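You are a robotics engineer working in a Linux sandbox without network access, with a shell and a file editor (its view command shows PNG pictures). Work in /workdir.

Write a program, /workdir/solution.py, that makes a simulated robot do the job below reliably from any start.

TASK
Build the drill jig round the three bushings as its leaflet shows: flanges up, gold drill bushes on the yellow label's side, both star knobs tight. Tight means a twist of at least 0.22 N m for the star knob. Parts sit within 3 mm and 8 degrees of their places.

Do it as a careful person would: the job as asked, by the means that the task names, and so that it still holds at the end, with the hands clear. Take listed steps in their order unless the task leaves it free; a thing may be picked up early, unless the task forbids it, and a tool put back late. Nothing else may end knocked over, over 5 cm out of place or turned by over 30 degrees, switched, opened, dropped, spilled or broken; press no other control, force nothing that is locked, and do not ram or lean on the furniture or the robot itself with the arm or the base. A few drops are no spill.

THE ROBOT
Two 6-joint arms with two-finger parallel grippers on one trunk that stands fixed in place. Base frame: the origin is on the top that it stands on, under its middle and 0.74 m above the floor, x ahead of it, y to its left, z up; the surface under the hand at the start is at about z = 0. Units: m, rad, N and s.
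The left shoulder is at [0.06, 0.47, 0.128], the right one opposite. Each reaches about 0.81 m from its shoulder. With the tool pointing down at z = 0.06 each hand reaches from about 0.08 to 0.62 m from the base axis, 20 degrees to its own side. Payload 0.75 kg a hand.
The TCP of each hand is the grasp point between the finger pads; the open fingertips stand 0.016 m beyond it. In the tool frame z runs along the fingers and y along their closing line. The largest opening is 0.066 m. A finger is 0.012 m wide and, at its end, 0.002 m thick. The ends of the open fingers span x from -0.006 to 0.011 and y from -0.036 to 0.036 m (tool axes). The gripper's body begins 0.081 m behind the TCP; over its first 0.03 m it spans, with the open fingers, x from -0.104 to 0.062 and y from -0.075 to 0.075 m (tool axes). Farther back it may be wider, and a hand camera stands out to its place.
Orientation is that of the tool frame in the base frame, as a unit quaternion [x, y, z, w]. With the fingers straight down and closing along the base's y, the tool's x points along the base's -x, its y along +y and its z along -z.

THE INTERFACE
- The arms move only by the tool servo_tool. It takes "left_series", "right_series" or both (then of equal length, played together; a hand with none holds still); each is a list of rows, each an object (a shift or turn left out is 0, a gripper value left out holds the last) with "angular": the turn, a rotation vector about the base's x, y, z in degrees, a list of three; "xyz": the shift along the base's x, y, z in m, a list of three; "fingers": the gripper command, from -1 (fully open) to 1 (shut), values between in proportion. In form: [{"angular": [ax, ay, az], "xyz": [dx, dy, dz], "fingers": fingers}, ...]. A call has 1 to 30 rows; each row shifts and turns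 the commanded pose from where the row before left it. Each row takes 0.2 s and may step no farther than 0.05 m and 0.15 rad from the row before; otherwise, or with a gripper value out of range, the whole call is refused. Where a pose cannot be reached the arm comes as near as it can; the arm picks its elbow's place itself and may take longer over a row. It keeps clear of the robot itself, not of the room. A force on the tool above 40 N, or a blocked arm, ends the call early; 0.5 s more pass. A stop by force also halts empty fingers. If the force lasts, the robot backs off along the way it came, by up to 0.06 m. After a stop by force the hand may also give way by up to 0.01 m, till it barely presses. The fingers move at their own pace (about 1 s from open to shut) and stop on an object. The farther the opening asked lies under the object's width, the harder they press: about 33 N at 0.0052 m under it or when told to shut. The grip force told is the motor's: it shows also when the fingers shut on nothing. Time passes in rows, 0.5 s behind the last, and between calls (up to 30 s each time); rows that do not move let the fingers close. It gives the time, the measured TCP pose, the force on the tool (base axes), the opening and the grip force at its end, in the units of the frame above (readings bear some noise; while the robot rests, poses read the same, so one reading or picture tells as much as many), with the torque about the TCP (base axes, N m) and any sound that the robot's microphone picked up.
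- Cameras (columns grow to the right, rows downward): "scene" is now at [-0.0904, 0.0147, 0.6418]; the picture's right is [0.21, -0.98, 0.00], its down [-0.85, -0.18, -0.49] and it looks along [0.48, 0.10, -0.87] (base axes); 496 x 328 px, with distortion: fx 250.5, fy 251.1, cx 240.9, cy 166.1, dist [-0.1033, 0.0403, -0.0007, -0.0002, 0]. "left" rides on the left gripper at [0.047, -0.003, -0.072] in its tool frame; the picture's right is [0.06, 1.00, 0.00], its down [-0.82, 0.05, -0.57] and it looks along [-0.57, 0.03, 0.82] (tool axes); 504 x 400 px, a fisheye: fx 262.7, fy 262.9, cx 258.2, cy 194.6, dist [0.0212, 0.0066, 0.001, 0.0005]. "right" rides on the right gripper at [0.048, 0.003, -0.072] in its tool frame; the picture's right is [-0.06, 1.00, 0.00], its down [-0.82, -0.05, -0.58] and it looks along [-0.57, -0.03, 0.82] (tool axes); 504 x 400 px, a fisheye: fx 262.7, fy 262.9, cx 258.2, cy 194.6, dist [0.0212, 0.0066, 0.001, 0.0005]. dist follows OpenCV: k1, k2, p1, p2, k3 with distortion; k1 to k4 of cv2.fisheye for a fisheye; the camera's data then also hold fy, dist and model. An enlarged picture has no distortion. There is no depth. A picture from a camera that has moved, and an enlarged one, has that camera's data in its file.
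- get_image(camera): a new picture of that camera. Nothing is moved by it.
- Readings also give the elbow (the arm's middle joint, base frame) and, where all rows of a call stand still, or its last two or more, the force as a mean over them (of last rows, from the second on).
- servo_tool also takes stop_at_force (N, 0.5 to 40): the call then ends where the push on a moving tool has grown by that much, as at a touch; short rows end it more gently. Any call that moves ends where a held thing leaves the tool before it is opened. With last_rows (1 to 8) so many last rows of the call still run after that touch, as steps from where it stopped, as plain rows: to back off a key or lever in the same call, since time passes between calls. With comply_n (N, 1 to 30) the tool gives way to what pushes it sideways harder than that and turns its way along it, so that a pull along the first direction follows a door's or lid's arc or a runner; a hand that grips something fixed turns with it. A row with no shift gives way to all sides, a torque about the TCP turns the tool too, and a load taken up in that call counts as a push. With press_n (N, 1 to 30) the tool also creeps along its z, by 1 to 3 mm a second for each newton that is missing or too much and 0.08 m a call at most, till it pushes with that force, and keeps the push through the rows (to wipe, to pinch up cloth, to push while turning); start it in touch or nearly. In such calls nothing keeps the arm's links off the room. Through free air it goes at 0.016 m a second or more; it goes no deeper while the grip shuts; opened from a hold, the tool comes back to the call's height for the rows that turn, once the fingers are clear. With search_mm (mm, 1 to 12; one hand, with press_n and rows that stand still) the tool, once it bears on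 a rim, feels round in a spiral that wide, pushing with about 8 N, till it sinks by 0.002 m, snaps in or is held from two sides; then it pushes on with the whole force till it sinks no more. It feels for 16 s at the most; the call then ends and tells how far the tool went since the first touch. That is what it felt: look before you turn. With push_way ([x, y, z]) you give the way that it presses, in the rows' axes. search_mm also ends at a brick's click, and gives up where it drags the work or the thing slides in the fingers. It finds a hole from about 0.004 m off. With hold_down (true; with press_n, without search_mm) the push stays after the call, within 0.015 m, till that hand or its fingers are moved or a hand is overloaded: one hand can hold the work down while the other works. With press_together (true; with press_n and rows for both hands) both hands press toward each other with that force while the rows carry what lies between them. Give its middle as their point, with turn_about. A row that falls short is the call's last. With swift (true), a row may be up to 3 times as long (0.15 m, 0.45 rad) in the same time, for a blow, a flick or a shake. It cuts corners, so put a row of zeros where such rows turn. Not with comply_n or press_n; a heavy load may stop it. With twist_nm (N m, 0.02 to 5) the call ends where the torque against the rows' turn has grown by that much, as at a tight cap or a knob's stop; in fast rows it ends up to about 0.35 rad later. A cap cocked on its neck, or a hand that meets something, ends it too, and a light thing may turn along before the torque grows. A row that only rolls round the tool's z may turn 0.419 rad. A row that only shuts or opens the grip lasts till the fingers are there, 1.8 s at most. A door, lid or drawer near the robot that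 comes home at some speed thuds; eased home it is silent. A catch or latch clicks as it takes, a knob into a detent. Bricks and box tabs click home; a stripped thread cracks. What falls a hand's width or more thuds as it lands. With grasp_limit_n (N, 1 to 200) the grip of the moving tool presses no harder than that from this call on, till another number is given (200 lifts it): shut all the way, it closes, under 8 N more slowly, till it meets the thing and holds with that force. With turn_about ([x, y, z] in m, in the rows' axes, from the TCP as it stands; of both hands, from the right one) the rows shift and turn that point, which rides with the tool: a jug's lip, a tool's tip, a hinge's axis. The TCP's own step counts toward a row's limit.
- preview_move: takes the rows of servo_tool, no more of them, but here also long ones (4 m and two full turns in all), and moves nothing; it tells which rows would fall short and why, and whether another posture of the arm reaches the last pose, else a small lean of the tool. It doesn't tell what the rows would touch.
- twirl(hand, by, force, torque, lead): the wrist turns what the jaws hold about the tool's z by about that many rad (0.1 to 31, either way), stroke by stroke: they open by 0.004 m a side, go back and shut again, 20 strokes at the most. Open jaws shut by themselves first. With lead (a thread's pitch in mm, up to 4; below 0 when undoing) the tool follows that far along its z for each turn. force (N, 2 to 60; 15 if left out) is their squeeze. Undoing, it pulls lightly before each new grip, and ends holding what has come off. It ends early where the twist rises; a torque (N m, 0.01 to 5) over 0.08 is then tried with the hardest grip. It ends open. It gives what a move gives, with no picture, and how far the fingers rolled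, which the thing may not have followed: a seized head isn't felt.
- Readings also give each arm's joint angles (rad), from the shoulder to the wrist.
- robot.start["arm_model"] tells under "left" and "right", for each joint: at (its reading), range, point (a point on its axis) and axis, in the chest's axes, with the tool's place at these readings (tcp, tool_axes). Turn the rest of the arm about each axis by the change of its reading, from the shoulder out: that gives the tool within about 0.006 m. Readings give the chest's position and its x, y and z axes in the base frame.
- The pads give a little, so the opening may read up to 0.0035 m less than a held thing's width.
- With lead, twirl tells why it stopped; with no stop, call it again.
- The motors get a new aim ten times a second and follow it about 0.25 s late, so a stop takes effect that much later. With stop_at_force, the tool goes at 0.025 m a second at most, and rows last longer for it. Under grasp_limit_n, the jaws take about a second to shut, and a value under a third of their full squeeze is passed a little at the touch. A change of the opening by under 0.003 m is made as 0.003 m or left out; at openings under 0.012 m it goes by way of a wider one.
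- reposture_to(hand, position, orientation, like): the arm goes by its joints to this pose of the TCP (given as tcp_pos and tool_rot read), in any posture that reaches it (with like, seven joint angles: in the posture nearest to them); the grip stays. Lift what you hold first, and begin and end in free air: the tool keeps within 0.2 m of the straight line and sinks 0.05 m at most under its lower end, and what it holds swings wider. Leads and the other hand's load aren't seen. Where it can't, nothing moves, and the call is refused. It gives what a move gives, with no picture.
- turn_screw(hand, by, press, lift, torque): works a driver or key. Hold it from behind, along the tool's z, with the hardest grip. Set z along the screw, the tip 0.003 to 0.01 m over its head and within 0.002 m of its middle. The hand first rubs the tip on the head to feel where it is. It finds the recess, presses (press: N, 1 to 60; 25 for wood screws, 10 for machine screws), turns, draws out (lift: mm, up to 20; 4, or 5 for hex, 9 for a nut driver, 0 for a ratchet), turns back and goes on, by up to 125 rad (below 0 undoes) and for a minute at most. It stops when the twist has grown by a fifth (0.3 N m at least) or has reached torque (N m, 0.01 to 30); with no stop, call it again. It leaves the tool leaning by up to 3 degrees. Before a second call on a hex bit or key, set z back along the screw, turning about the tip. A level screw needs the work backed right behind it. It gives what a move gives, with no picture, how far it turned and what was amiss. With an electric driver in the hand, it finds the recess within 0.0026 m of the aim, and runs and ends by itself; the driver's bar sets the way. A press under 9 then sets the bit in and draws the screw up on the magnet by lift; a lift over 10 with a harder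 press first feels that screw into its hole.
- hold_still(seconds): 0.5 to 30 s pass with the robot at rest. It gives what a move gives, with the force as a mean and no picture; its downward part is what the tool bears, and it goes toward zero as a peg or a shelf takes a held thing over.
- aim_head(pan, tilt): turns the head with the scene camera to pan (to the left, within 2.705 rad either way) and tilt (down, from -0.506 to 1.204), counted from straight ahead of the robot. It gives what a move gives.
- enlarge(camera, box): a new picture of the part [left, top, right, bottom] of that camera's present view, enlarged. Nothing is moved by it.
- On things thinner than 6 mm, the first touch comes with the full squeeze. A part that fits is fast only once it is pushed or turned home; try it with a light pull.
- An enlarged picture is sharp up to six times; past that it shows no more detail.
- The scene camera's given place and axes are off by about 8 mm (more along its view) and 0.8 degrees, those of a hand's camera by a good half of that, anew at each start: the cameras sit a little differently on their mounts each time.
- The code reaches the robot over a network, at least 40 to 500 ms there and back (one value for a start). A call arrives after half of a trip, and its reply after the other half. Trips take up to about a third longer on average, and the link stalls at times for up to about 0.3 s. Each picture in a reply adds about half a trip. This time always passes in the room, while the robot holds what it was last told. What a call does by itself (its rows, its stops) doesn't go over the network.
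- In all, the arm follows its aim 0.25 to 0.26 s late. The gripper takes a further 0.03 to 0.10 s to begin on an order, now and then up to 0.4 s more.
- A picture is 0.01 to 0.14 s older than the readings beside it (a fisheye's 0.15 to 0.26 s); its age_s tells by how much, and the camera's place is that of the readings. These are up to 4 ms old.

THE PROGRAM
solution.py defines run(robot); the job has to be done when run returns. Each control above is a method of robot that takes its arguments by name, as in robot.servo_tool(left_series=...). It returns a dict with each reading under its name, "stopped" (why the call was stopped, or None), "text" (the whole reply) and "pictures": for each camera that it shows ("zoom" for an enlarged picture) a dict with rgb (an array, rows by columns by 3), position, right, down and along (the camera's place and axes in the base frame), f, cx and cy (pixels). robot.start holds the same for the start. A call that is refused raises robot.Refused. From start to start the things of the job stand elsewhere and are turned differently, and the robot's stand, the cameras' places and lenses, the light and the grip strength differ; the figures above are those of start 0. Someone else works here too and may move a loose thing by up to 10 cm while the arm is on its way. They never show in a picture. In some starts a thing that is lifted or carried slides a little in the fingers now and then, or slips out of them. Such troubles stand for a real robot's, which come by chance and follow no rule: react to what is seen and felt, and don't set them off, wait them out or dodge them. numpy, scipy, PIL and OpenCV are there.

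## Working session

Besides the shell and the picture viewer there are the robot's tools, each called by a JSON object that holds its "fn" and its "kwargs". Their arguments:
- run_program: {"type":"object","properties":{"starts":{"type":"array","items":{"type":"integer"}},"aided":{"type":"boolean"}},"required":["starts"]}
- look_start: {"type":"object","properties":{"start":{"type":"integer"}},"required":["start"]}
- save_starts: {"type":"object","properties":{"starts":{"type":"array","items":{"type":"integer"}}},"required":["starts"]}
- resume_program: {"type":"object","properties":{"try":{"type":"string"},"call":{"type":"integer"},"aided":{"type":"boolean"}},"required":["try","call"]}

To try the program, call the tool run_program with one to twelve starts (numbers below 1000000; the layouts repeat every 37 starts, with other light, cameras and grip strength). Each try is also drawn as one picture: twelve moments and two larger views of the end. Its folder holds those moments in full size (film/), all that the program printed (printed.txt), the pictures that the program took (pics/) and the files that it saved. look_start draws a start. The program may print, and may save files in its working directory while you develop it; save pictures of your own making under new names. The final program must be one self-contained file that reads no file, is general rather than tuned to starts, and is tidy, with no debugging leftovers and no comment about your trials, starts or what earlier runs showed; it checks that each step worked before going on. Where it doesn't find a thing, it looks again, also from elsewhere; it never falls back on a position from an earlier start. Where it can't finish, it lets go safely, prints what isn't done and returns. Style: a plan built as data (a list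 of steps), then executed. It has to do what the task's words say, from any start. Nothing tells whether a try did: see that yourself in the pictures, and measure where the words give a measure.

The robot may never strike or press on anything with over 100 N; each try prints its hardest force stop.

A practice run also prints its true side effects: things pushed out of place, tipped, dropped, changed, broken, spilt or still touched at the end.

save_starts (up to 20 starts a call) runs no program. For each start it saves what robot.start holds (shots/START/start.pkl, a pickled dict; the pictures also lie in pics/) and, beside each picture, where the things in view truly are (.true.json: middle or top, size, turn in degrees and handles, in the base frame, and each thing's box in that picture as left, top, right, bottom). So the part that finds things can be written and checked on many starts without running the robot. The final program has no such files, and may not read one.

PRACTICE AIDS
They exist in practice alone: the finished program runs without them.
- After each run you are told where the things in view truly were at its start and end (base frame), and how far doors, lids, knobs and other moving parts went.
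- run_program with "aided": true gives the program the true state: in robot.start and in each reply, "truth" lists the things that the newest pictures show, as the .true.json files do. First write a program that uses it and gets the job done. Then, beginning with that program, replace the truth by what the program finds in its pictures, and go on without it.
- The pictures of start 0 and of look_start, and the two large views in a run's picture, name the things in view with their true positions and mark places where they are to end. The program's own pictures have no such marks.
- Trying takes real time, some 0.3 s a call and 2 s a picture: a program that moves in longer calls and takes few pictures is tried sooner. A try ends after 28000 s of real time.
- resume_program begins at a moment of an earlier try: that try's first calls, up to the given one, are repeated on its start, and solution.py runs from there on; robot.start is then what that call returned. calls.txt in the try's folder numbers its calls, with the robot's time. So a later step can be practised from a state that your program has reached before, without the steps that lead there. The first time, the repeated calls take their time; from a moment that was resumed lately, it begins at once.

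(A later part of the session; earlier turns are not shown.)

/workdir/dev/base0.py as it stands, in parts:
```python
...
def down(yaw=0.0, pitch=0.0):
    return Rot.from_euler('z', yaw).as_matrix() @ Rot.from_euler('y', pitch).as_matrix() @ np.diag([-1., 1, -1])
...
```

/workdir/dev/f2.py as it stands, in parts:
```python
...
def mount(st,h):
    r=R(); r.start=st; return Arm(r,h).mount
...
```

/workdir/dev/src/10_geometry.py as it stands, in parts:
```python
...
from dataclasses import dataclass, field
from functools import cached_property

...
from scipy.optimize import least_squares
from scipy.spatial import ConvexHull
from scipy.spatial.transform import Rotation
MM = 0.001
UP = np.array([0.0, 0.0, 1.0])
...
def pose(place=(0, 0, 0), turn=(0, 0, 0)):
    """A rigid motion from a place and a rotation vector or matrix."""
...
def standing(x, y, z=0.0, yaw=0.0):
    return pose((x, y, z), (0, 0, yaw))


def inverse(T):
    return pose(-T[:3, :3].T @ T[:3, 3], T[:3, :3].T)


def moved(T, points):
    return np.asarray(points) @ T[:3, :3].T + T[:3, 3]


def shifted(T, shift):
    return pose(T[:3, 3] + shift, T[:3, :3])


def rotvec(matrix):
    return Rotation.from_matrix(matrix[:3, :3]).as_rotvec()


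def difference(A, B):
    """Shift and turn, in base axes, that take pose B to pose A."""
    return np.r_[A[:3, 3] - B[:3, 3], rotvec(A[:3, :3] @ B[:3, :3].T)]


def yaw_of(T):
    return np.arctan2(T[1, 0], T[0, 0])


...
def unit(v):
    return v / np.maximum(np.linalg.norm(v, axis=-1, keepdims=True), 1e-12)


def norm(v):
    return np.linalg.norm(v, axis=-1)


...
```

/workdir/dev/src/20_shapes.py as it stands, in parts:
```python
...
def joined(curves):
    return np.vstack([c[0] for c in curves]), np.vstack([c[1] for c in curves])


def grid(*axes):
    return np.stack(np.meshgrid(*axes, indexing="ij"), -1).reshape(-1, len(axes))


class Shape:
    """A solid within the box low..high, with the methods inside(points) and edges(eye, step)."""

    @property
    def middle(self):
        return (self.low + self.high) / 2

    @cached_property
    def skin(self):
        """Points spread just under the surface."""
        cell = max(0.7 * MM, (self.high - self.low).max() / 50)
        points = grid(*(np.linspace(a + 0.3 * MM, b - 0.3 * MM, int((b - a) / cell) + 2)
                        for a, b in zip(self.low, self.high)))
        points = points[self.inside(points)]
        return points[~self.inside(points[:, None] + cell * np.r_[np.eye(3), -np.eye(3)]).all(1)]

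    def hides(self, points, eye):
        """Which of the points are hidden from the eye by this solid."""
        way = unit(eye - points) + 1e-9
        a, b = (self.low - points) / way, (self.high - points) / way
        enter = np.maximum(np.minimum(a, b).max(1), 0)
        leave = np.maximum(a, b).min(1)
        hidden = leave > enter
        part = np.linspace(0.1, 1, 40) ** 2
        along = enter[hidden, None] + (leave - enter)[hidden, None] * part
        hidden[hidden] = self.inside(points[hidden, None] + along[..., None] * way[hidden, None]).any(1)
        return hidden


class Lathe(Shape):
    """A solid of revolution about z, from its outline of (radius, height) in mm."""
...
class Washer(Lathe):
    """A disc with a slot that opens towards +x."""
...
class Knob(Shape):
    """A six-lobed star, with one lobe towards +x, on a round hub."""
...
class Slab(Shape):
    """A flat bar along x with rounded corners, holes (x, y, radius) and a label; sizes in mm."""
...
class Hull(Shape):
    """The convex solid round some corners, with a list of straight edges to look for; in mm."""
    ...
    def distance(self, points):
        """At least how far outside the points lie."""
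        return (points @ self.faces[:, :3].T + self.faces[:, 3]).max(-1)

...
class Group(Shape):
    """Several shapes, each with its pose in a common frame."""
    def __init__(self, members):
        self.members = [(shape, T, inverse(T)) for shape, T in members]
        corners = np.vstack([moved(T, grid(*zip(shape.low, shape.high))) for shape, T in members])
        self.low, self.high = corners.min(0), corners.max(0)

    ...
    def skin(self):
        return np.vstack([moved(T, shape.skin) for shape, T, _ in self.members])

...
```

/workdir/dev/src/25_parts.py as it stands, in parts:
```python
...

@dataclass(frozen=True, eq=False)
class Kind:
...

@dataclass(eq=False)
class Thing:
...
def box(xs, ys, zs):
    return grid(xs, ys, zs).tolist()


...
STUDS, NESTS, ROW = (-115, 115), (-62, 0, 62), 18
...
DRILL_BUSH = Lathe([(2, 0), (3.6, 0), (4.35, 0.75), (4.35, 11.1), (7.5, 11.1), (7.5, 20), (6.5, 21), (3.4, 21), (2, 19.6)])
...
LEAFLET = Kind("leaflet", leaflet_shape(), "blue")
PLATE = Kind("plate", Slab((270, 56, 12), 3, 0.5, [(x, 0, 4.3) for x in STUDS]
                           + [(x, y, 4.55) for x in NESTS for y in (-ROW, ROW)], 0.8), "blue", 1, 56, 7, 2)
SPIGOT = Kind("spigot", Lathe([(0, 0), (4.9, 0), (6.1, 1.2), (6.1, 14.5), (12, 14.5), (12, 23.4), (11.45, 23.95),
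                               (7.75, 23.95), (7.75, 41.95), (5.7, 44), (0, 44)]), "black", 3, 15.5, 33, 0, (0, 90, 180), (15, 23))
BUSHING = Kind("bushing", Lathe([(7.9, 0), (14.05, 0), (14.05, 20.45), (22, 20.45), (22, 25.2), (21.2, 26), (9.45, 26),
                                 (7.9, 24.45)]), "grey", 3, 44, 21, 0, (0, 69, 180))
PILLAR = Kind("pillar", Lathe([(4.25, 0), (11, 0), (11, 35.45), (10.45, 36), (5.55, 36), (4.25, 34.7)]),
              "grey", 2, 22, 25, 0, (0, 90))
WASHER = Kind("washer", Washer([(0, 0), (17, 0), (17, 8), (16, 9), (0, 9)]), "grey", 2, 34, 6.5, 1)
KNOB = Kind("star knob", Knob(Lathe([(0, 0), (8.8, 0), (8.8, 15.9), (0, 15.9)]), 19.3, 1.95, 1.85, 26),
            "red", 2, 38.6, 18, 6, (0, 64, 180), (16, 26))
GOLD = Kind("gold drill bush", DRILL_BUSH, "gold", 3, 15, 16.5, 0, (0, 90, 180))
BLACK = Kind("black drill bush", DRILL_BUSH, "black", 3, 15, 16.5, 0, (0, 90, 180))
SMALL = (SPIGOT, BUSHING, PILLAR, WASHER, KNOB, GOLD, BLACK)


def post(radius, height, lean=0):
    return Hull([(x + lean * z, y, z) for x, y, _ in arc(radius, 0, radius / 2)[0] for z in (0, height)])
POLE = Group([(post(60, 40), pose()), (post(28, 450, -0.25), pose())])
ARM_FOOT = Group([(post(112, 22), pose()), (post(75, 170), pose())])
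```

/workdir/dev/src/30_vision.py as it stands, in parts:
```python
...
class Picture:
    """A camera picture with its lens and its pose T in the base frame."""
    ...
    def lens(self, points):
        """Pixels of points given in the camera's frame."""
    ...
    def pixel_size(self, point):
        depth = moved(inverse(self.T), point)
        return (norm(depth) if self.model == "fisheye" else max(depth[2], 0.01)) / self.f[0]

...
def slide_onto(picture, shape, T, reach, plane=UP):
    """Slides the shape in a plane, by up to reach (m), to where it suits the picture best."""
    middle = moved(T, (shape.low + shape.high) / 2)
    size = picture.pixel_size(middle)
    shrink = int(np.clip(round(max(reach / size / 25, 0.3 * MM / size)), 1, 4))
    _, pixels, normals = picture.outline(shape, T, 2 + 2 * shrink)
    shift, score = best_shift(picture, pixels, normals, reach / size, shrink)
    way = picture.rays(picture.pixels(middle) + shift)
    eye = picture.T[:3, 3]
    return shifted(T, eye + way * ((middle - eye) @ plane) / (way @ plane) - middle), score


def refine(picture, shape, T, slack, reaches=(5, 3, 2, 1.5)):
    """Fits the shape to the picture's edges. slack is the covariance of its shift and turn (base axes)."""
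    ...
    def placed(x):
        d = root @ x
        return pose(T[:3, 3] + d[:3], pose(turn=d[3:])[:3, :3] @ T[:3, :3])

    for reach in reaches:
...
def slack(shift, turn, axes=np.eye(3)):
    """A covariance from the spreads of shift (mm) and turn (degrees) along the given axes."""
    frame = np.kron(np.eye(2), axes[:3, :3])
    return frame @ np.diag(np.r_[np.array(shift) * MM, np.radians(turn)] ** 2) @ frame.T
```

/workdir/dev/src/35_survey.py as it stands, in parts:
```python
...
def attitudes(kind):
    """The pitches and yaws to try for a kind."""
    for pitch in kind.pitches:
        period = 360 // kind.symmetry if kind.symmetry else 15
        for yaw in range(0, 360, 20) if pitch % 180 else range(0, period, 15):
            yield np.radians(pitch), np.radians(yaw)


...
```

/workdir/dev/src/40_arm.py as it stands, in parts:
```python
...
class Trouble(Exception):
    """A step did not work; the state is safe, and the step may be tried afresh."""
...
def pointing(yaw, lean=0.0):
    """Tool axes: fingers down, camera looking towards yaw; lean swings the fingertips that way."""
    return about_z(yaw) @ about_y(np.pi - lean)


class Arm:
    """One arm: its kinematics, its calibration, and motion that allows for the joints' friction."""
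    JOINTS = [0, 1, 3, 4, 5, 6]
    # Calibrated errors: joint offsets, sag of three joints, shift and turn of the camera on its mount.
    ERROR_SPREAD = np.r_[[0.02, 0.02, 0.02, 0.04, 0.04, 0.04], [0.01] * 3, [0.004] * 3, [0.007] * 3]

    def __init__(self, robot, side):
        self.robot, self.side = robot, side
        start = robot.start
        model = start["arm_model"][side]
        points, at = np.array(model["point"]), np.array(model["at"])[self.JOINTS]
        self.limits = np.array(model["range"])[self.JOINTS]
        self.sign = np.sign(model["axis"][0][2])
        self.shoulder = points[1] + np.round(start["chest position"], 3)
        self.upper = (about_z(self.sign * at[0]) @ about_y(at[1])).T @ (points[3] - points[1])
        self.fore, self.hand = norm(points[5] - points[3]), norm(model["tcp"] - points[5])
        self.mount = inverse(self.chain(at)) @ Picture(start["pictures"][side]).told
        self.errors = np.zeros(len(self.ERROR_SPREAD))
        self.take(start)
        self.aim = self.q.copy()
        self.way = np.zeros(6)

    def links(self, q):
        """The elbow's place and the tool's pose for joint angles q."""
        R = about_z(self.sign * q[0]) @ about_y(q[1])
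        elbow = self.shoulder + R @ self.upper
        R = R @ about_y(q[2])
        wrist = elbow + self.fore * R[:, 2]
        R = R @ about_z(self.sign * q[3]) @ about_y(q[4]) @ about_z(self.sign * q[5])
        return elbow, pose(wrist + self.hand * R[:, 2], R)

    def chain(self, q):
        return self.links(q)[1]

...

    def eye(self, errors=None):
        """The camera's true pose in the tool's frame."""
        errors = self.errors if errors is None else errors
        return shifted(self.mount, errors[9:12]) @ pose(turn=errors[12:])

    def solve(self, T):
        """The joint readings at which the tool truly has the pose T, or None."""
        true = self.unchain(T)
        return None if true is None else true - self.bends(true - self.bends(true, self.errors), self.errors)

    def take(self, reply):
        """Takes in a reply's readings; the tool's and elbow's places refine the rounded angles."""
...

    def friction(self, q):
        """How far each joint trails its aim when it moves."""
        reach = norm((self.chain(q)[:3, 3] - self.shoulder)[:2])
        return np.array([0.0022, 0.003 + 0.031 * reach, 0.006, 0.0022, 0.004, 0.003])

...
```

```bash
cd /workdir/dev; python3 - <<'E'
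s=open('src/10_geometry.py').read()
s=s.replace('from functools import cached_property','from functools import cached_property, lru_cache')
s=s.replace('from scipy.spatial import ConvexHull','from scipy.spatial import ConvexHull, cKDTree')
s=s.replace('''def rotvec(matrix):''','''def nudged(T, change):
    """The pose after a shift and a turn about its own origin, both in base axes."""
    return pose(T[:3, 3] + change[:3], pose(turn=change[3:])[:3, :3] @ T[:3, :3])


def rotvec(matrix):''')
open('src/10_geometry.py','w').write(s)
s=open('src/20_shapes.py').read()
s=s.replace('''    return np.vstack([c[0] for c in curves]), np.vstack([c[1] for c in curves])''','''    return tuple(np.vstack([np.zeros((0, 3))] + [curve[k] for curve in curves]) for k in (0, 1))''')
s=s.replace('''    def hides(self, points, eye):
        """Which of the points are hidden''','''    @cached_property
    def cloud(self):
        """The skin, thinned out."""
        return self.skin[np.unique(np.round(self.skin / (3 * MM)), axis=0, return_index=True)[1]]

    @cached_property
    def bounds(self):
        return grid(*zip(self.low, self.high))

    def hides(self, points, eye):
        """Which of the points are hidden''')
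s=s.replace("moved(T, grid(*zip(shape.low, shape.high)))","moved(T, shape.bounds)")
open('src/20_shapes.py','w').write(s)
s=open('src/30_vision.py').read()
s=s.replace('''        d = root @ x
        return pose(T[:3, 3] + d[:3], pose(turn=d[3:])[:3, :3] @ T[:3, :3])
''','''        return nudged(T, root @ x)
''').replace("middle = moved(T, (shape.low + shape.high) / 2)","middle = moved(T, shape.middle)")
s+='''

def locate(picture, shape, guesses, reach, doubt):
    """The best fit near any of the guessed poses, which may be off by reach (m) across the view."""
    view = unit(moved(guesses[0], shape.middle) - picture.T[:3, 3])
    tries = sorted((slide_onto(picture, shape, T, reach, view) for T in guesses), key=lambda result: -result[1])
    blur = max(1.0, 0.2 * MM / picture.pixel_size(moved(guesses[0], shape.middle)))
    reaches = [r * blur for r in (6, 4, 2.5)] + [1.5 * blur ** 0.5] * 2
    return max((refine(picture, shape, T, doubt, reaches) for T, _ in tries[:3]), key=lambda fit: fit.support)
'''
open('src/30_vision.py','w').write(s)
s=open('src/25_parts.py').read()
i=s.index('@dataclass(frozen'); j=s.index('@dataclass(eq=False)')
s=s[:i]+'''ROUND = tuple(range(0, 360, 15))


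@dataclass(frozen=True, eq=False)
class Kind:
    """A kind of thing. Its frame has z up from its foot."""
    name: str
    shape: Shape
    colour: str
    painted: tuple = (0, 99)   # heights between which it has that colour
    width: float = 0           # between the fingers that hold it
    grip: float = 0            # height at which they hold it
    holds: tuple = ROUND       # yaws of the hand to the thing, in degrees, at which they can
    alike: tuple = ROUND       # yaws at which it looks the same
    pitches: tuple = (0,)      # leans, in degrees, at which it can rest
    entry: float = 0           # how far over its seat it begins to engage


'''+s[j:]
i=s.index('PLATE = Kind'); j=s.index('SMALL = ')
s=s[:i]+'''PLATE = Kind("plate", Slab((270, 56, 12), 3, 0.5, [(x, 0, 4.3) for x in STUDS]
                           + [(x, y, 4.55) for x in NESTS for y in (-ROW, ROW)], 0.8),
             "blue", width=56, grip=7.5, holds=(0, 180), alike=(0, 180), entry=34)
SPIGOT = Kind("spigot", Lathe([(0, 0), (4.9, 0), (6.1, 1.2), (6.1, 14.5), (12, 14.5), (12, 23.4), (11.45, 23.95),
                               (7.75, 23.95), (7.75, 41.95), (5.7, 44), (0, 44)]),
              "black", (15, 23), width=15.5, grip=33, pitches=(0, 90, 180), entry=14.5)
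BUSHING = Kind("bushing", Lathe([(7.9, 0), (14.05, 0), (14.05, 20.45), (22, 20.45), (22, 25.2), (21.2, 26), (9.45, 26),
                                 (7.9, 24.45)]), "grey", width=44, grip=21, pitches=(0, 69, 180), entry=20)
PILLAR = Kind("pillar", Lathe([(4.25, 0), (11, 0), (11, 35.45), (10.45, 36), (5.55, 36), (4.25, 34.7)]),
              "grey", width=22, grip=25, pitches=(0, 90), entry=70)
WASHER = Kind("washer", Washer([(0, 0), (17, 0), (17, 8), (16, 9), (0, 9)]), "grey", width=34, grip=7,
              holds=tuple(a + b for a in (0, 180) for b in (-45, -22, 0, 22, 45)), alike=(0,), entry=22)
KNOB = Kind("star knob", Knob(Lathe([(0, 0), (8.8, 0), (8.8, 15.9), (0, 15.9)]), 19.3, 1.95, 1.85, 26), "red", (16, 26),
            width=36, grip=18, holds=ROUND[::4], alike=ROUND[::4], pitches=(0, 64, 180), entry=13)
GOLD, BLACK = (Kind(colour + " drill bush", DRILL_BUSH, colour, width=15, grip=17.5, pitches=(0, 90, 180), entry=11.1)
               for colour in ("gold", "black"))
'''+s[j:]
s+='''

# ---------------------------------------------------------------- the gripper (mm, in the tool's frame)

OPENING = 66 * MM
PINCH = np.array([3.5, 0, 12]) * MM
HAND = [Hull(box((-35, 35), (-78, 78), (-125, -75))), Hull(box((-115, 0), (-35, 35), (-160, -81))),
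        Hull(box((0, 65), (-20, 20), (-120, -62))), Hull(box((-42, 42), (-42, 42), (-240, -120)))]


@lru_cache(maxsize=None)
def fingers(narrow, wide):
    """The room that the fingers sweep between two openings."""
    hulls = []
    for s in (-1, 1):
        def section(xs, inner, outer, z):
            return box(xs, (s * (narrow / 2 + inner), s * (wide / 2 + outer)), [z])
        tip, waist = section((-0.5, 9.5), 0, 0.53, 16.9), section((-17.6, 19.06), 4.73, 20.6, -30)
        shin = np.add(0.32 * np.array(tip[3]), 0.68 * np.array(waist[3]))
        hulls.append(Hull(tip + waist, [(tip[0], tip[2]), (tip[0], waist[0]), (tip[3], shin)]))
        hulls.append(Hull(waist + section((-27, 29), 6, 27, -45) + section((-27, 29), 7.5, 27, -75)))
    return Group([(hull, pose()) for hull in hulls])
'''
open('src/25_parts.py','w').write(s)
s=open('src/35_survey.py').read()
s=s.replace("period = 360 // kind.symmetry if kind.symmetry else 15","period = 360 // len(kind.alike)")
open('src/35_survey.py','w').write(s)

s=open('src/40_arm.py').read()
s=s.replace('''    # Calibrated errors: joint offsets, sag of three joints, shift and turn of the camera on its mount.
    ERROR_SPREAD = np.r_[[0.02, 0.02, 0.02, 0.04, 0.04, 0.04], [0.01] * 3, [0.004] * 3, [0.007] * 3]
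''','''    # The spread of the calibrated errors: six joint offsets and the sag of three joints.
    ERROR_SPREAD = np.array([0.02, 0.02, 0.02, 0.04, 0.04, 0.04, 0.01, 0.01, 0.01])
''')
i=s.index('        self.mount = '); j=s.index('    def links')
s=s[:i]+'''        self.lens = Picture(start["pictures"][side])
        self.mount = inverse(self.chain(at)) @ self.lens.told
        self.errors = np.zeros(len(self.ERROR_SPREAD))
        self.aim, self.way, self.bias = None, np.zeros(6), np.zeros(6)
        self.held, self.hold = None, None
        self.take(start)

'''+s[j:]
i=s.index('    def eye('); j=s.index('    def solve')
s=s[:i]+s[j:]
i=s.index('    def friction')
s=s[:i]+'''    def aim_for(self, q, way):
        """The command that brings the joints to q, moving each its way, against weight and friction."""
        reach = norm((self.chain(q)[:3, 3] - self.shoulder)[:2])
        droop = np.array([0, 0.062 * reach - 0.0015, 0.002, 0, 0.005, 0])
        friction = np.array([0.0027, 0.011 + 0.021 * reach, 0.004, 0.0023, 0.0015, 0.0032])
        return q - droop + friction * way - self.bias

    def anchor(self):
        """Makes the commanded pose known, by commanding the one at which the arm rests."""
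        self.aim, self.way = self.aim_for(self.q, 0), np.zeros(6)
        T = self.chain(self.aim)
        try:
            self.take(self.robot.reposture_to(hand=self.side, position=T[:3, 3].tolist(),
                                              orientation=Rotation.from_matrix(T[:3, :3]).as_quat().tolist(),
                                              like=np.insert(self.aim, 2, 0).tolist()))
        except self.robot.Refused:
            pass

    def rows(self, path):
        """Rows for servo_tool that lead the joints along the path, after taking up their slack."""
        if self.aim is None:
            self.anchor()
        aims, previous = [], self.q
        for q in path:
            way = np.where(np.abs(q - previous) > 3e-4, np.sign(q - previous), self.way)
            if not aims and len(path) > 1 and (way != self.way).any():
                aims.append(self.aim_for(previous, 0.8 * way))
            aims.append(self.aim_for(q, way))
            self.way, previous = way, q
        rows = []
        for aim in aims:
            change = difference(self.chain(aim), self.chain(self.aim))
            pieces = int(max(norm(change[:3]) / 0.049, norm(change[3:]) / 0.148)) + 1
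            rows += [{"xyz": list(change[:3] / pieces), "angular": list(np.degrees(change[3:]) / pieces)}] * pieces
            self.aim = aim
        return rows

    def send(self, rows, **options):
        for first in range(0, len(rows), 30):
            self.take(self.robot.servo_tool(**{self.side + "_series": rows[first:first + 30]}, **options))
            if self.reply["stopped"]:
                self.aim = None
                raise Trouble(f"the {self.side} arm was stopped: {self.reply['stopped']}")

    def follow(self, path, free=True):
        """Moves along a path of joint angles. In free air, the arm learns from where it comes to rest."""
        self.send(self.rows(path))
        if free and np.abs(self.q - path[-1]).max() > 0.06:
            self.aim = None
            raise Trouble(f"the {self.side} arm did not arrive")
        if free:
            self.bias += 0.6 * (self.q - path[-1])

    def straight(self, T, step=0.03, start=None):
        """Joint angles along the straight way to T, easing to a stop."""
        start = self.tool() if start is None else start
        change = difference(T, start)
        count = int(max(norm(change[:3]) / step, norm(change[3:]) / 0.12)) + 1
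        parts = np.linspace(0, 1, count + 1)[1:]
        if norm(change[:3]) / count > 0.006 or norm(change[3:]) / count > 0.04:
            parts = np.r_[parts[:-1], 1 - 0.4 / count, 1 - 0.1 / count, 1]
        path = [self.solve(nudged(start, part * change)) for part in parts]
        if any(q is None for q in path):
            raise Trouble("a pose lies out of reach")
        return path

    def swing(self, start, end):
        """Joint angles along a smooth arc between two postures that does not dip under its lower end."""
        first, last = self.tool(start), self.tool(end)
        count = int(max(norm(last[:3, 3] - first[:3, 3]) / 0.03, np.abs(end - start).max() / 0.1)) + 3
        path = []
        for part in (1 - np.cos(np.linspace(0, np.pi, count + 1)[1:])) / 2:
            q = start + part * (end - start)
            T = self.tool(q)
            raised = self.solve(shifted(T, UP * max(min(first[2, 3], last[2, 3]) - T[2, 3], 0)))
            path.append(q if raised is None else raised)
        return path

    def move(self, T, step=0.03, free=True):
        self.follow(self.straight(T, step), free)

    def strain(self, T):
        """How ill the pose T suits the arm; infinite where it is out of reach."""
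        q = self.solve(T)
        if q is None:
            return np.inf
        margins = np.minimum(q - self.limits[:, 0], self.limits[:, 1] - q) - [0.1, 0.1, 0.2, 0.2, 0.08, 0.15]
        if margins.min() < 0 or q[4] < 0.25 or abs(self.links(q)[0][1]) > 0.57:
            return np.inf
        return 6 * max(0.75 - q[2], 0) + 2 * max(0.2 - margins.min(), 0)

    def spread(self, width):
        """Sets the fingers' opening; 0 shuts them with their full squeeze."""
        self.send([{"fingers": float(np.clip(1 - 2 * width / OPENING, -1, 1))}])

    def fingers(self):
        width = round(self.width / MM, 1)
        return fingers(width, width)

    def look(self, points=None):
        """A picture from the hand's camera, enlarged round the points if there are any."""
        if points is None:
            reply = self.robot.get_image(camera=self.side)
        else:
            self.lens.T = self.tool() @ self.mount
            pixels = self.lens.pixels(points)
            middle = np.clip((pixels.min(0) + pixels.max(0)) / 2, 45, self.lens.size - 45)
            half = np.clip(np.ptp(pixels, axis=0).max() / 2, 42, 170)
            corners = np.clip([middle - half, middle + half], 0, self.lens.size)
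            reply = self.robot.enlarge(camera=self.side, box=[int(v) for v in corners.ravel()])
        self.take(reply)
        picture = Picture(reply["pictures"][self.side if points is None else "zoom"], self.tool() @ self.mount)
        picture.blockers = [(self.fingers(), self.tool())]
        return picture
'''
open('src/40_arm.py','w').write(s)
E
cat > src/45_calibration.py <<'E'


# ---------------------------------------------------------------- calibration

def fit_mount(arm, picture):
    """Finds how the camera sits on its hand from the open fingers in its picture."""
    tool = arm.tool()
    picture.blockers = []
    guesses = [shifted(tool, depth * MM * picture.T[:3, 2]) for depth in range(-10, 11, 2)]
    fit = locate(picture, arm.fingers(), guesses, 0.012, slack((3, 3, 3), (0.35, 0.35, 0.35)))
    if fit.support > 0.6:
        arm.mount = inverse(fit.T) @ picture.T
    picture.T, picture.blockers = tool @ arm.mount, [(arm.fingers(), tool)]
    return fit.support > 0.6


@dataclass
class Sighting:
    """The base as a hand's camera saw it: its pose in the tool's frame, and the weights of its errors."""
    arm: Arm
    q: np.ndarray
    T: np.ndarray
    weights: np.ndarray


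def sighting(arm, fit):
    doubt = np.linalg.inv(fit.information + np.eye(6)) + slack((0.6,) * 3, (0.15,) * 3)
    return Sighting(arm, arm.q, inverse(arm.tool()) @ fit.T, np.linalg.inv(np.linalg.cholesky(doubt)))


def calibrate(arms, sightings, rough):
    """Finds the arms' joint errors, and the base's pose, with which all sightings agree."""
    def base_at(x):
        return standing(*rough[:2, 3] + x[-3:-1] * 0.015, 0, yaw_of(rough) + x[-1] * 0.02)

    def errors_at(x):
        return dict(zip(arms, x[:-3].reshape(len(arms), -1) * Arm.ERROR_SPREAD))

    def misfit(x):
        base, errors = base_at(x), errors_at(x)
        return np.concatenate([x] + [s.weights @ difference(s.arm.tool(s.q, errors[s.arm]) @ s.T, base)
                                     for s in sightings])

    x = least_squares(misfit, np.zeros(len(arms) * len(Arm.ERROR_SPREAD) + 3), loss="soft_l1", f_scale=2).x
    for arm, errors in errors_at(x).items():
        arm.errors = errors
    return base_at(x)


def scene_correction(picture, fit, base):
    """The motion that takes the scene camera from its told pose to where it sees the base in its true place."""
    carry = np.eye(6)
    carry[:3, 3:] = np.cross(base[:3, 3] - picture.T[:3, 3], np.eye(3))
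    doubt = carry @ slack((6, 6, 10), (0.6, 0.6, 0.6), picture.T) @ carry.T
    noise = np.linalg.inv(fit.information + np.eye(6)) + slack((1,) * 3, (0.2,) * 3)
    return base @ inverse(nudged(base, doubt @ np.linalg.solve(doubt + noise, difference(fit.T, base))))
E
cat > src/50_planner.py <<'E'


# ---------------------------------------------------------------- choosing grips and ways

CRUISE = 0.125                      # nothing on the bench but the leaflet is this high
WALL = 0.64                         # the hands keep within this much to either side
LEANS = (0, 0.25, -0.25, 0.5, -0.5)
STEEP_LEANS = (0, 0.3, 0.5, 0.65, 0.75, 0.82, -0.3, -0.5, -0.65)


def gripping(thing, R):
    """The tool's pose that has the axes R and pinches the thing at its grip height."""
    return pose(moved(thing.T, UP * thing.kind.grip * MM) - R @ PINCH, R)


def grips(thing):
    """The tool poses at which a thing can be pinched, each with the thing's pose as seen from it."""
    kind, axis = thing.kind, thing.T[:3, 2]
    upturned = axis[2] < -0.9
    if abs(axis[2]) > 0.9:
        turns = itertools.product(yaw_of(thing.T) + np.radians(kind.holds), STEEP_LEANS if upturned else LEANS)
    else:
        turns = itertools.product(np.arctan2(axis[1], axis[0]) + np.array([0, np.pi]), STEEP_LEANS)
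    for yaw, lean in turns:
        tool = gripping(thing, pointing(yaw, lean))
        yield tool, inverse(tool) @ facing(thing, tool)


def facing(thing, tool):
    """The thing's pose; a round thing is turned about its axis so that its y is the fingers' closing line."""
    if thing.kind.alike is not ROUND:
        return thing.T
    line = thing.T[:3, :3].T @ tool[:3, 1]
    return thing.T @ standing(0, 0, 0, np.arctan2(-line[0], line[1]))


def lowest(tool, hold=None, kind=None):
    """The height of the lowest point of the hand and of what it holds."""
    points = [hull.corners for hull in HAND] + [[(0.01, 0, 0.017), (0, 0, 0.017)]]
    if kind:
        points.append(moved(hold, kind.shape.bounds))
    return moved(tool, np.vstack(points))[:, 2].min()


def cruising(tool, hold=None, kind=None):
    """The pose straight above, high enough to cross the bench."""
    return shifted(tool, UP * max(CRUISE - lowest(tool, hold, kind), 0))


class Room:
    """The things that a hand has to keep clear of."""

    def __init__(self, things, arms):
        solids = [(thing.kind.shape, thing.T) for thing in things] + robot_solids(arms)
        self.points = np.vstack([moved(T, shape.cloud) for shape, T in solids])
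        self.tree = cKDTree(self.points)

    def gap(self, tool, hulls, radius):
        """The least distance between the hulls, given in the tool's frame, and anything within the radius."""
        corners = moved(tool, np.vstack([hull.corners for hull in hulls]))
        near = self.points[self.tree.query_ball_point(corners.mean(0), radius)]
        near = moved(inverse(tool), near[near[:, 2] > corners[:, 2].min() - 0.03])
        return min(WALL - np.abs(corners[:, 1]).max(), *(hull.distance(near).min(initial=0.03) for hull in hulls))

    def hand_gap(self, tool):
        return min(self.gap(tool, HAND, 0.18), min(moved(tool, hull.corners)[:, 2].min() for hull in HAND))

    def crowding(self, tool, narrow, wide):
        """How tight it is for the hand with its fingers between two openings (mm); infinite where it won't fit."""
        tips = self.gap(tool, [member[0] for member in fingers(narrow, wide).members], 0.09)
        if tips < 1.5 * MM:
            return np.inf
        body = self.hand_gap(tool)
        return np.inf if body < 5 * MM else 300 * max(9 * MM - tips, 0) + 100 * max(22 * MM - body, 0)


def robot_solids(arms):
    return [(POLE, pose())] + [(ARM_FOOT, standing(*arm.shoulder[:2])) for arm in arms]


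@dataclass
class Move:
    """One pick and place: the tool's poses at both ends, and the opening with which the fingers come down."""
    cost: float
    arm: Arm
    thing: Thing
    grip: np.ndarray
    opening: float
    goal: np.ndarray
    release: np.ndarray


def best_move(arms, things, thing, goals, turns, centre=None):
    """The cheapest way to bring a thing to one of the goals, turned by any of the turns (degrees), or None."""
    kind, room, costs = thing.kind, Room([other for other in things if other is not thing], arms), {}
    openings = [min(kind.width + spare, OPENING / MM) for spare in (16, 9)]

    def cost(arm, tool, hold, wide):
        key = (np.round(tool, 4) + 0.0).tobytes(), wide
        if (arm, key) not in costs:
            high = cruising(tool, hold, kind)
            strain = arm.strain(tool) + 0.3 * arm.strain(high)
            if strain < np.inf and key not in costs:
                costs[key] = room.crowding(tool, kind.width, wide) + (np.inf if room.hand_gap(high) < 0.012 else 0)
            costs[arm, key] = strain + costs.get(key, 0) + 3 * np.arccos(-tool[2, 2]) ** 2
        return costs[arm, key]

    best = None
    ends = [(goal, standing(*goal[:2, 3], 0, turn) @ standing(*-goal[:2, 3]) @ goal)
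            for goal in goals for turn in np.radians(turns)]
    for arm, (grip, hold) in itertools.product(arms, grips(thing)):
        if kind is KNOB and centre is not None and grip[2, 2] > -0.99:
            continue
        first, opening = min((cost(arm, grip, hold, wide) + 0.5 * k, wide) for k, wide in enumerate(openings))
        if first >= (best.cost if best else np.inf):
            continue
        back, start = inverse(hold), arm.solve(grip)
        for goal, end in ends:
            release = end @ back
            total = first + cost(arm, release, hold, min(kind.width + 9, OPENING / MM))
            if total < (best.cost if best else np.inf):
                total += 0.05 * (norm(arm.solve(release) - start) + norm(start - arm.q))
                if centre is not None:
                    total += 0.4 + 3 * release[:2, 0] @ (centre[:2] - release[:2, 3])
                if not best or total < best.cost:
                    best = Move(total, arm, thing, grip, opening * MM, goal, release)
    return best


def free_spots(arms, things, thing, towards):
    """Free places on the bench for a thing, the best for its way on towards a point first."""
    room = Room([other for other in things if other is not thing], arms)
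    spots = grid(np.arange(0.1, 0.5, 0.02), np.arange(-0.44, 0.45, 0.02), [0])
    space = cKDTree(room.points[:, :2]).query(spots[:, :2])[0] - thing.kind.shape.high[0]
    cost = 0.5 * norm(spots - thing.middle) - 4 * np.minimum(space, 0.06)
    for point in (thing.middle, towards):
        shoulder = min((arm.shoulder[:2] for arm in arms), key=lambda shoulder: norm(shoulder - point[:2]))
        cost += 8 * np.maximum(np.abs(norm(spots[:, :2] - shoulder) - 0.39) - 0.13, 0)
    chosen = []
    for k in np.argsort(cost):
        if space[k] > 0.018 and len(chosen) < 8 and all(norm(spots[k] - spot) > 0.05 for spot in chosen):
            chosen.append(spots[k])
    return chosen
E
```

```text
(no output)
```

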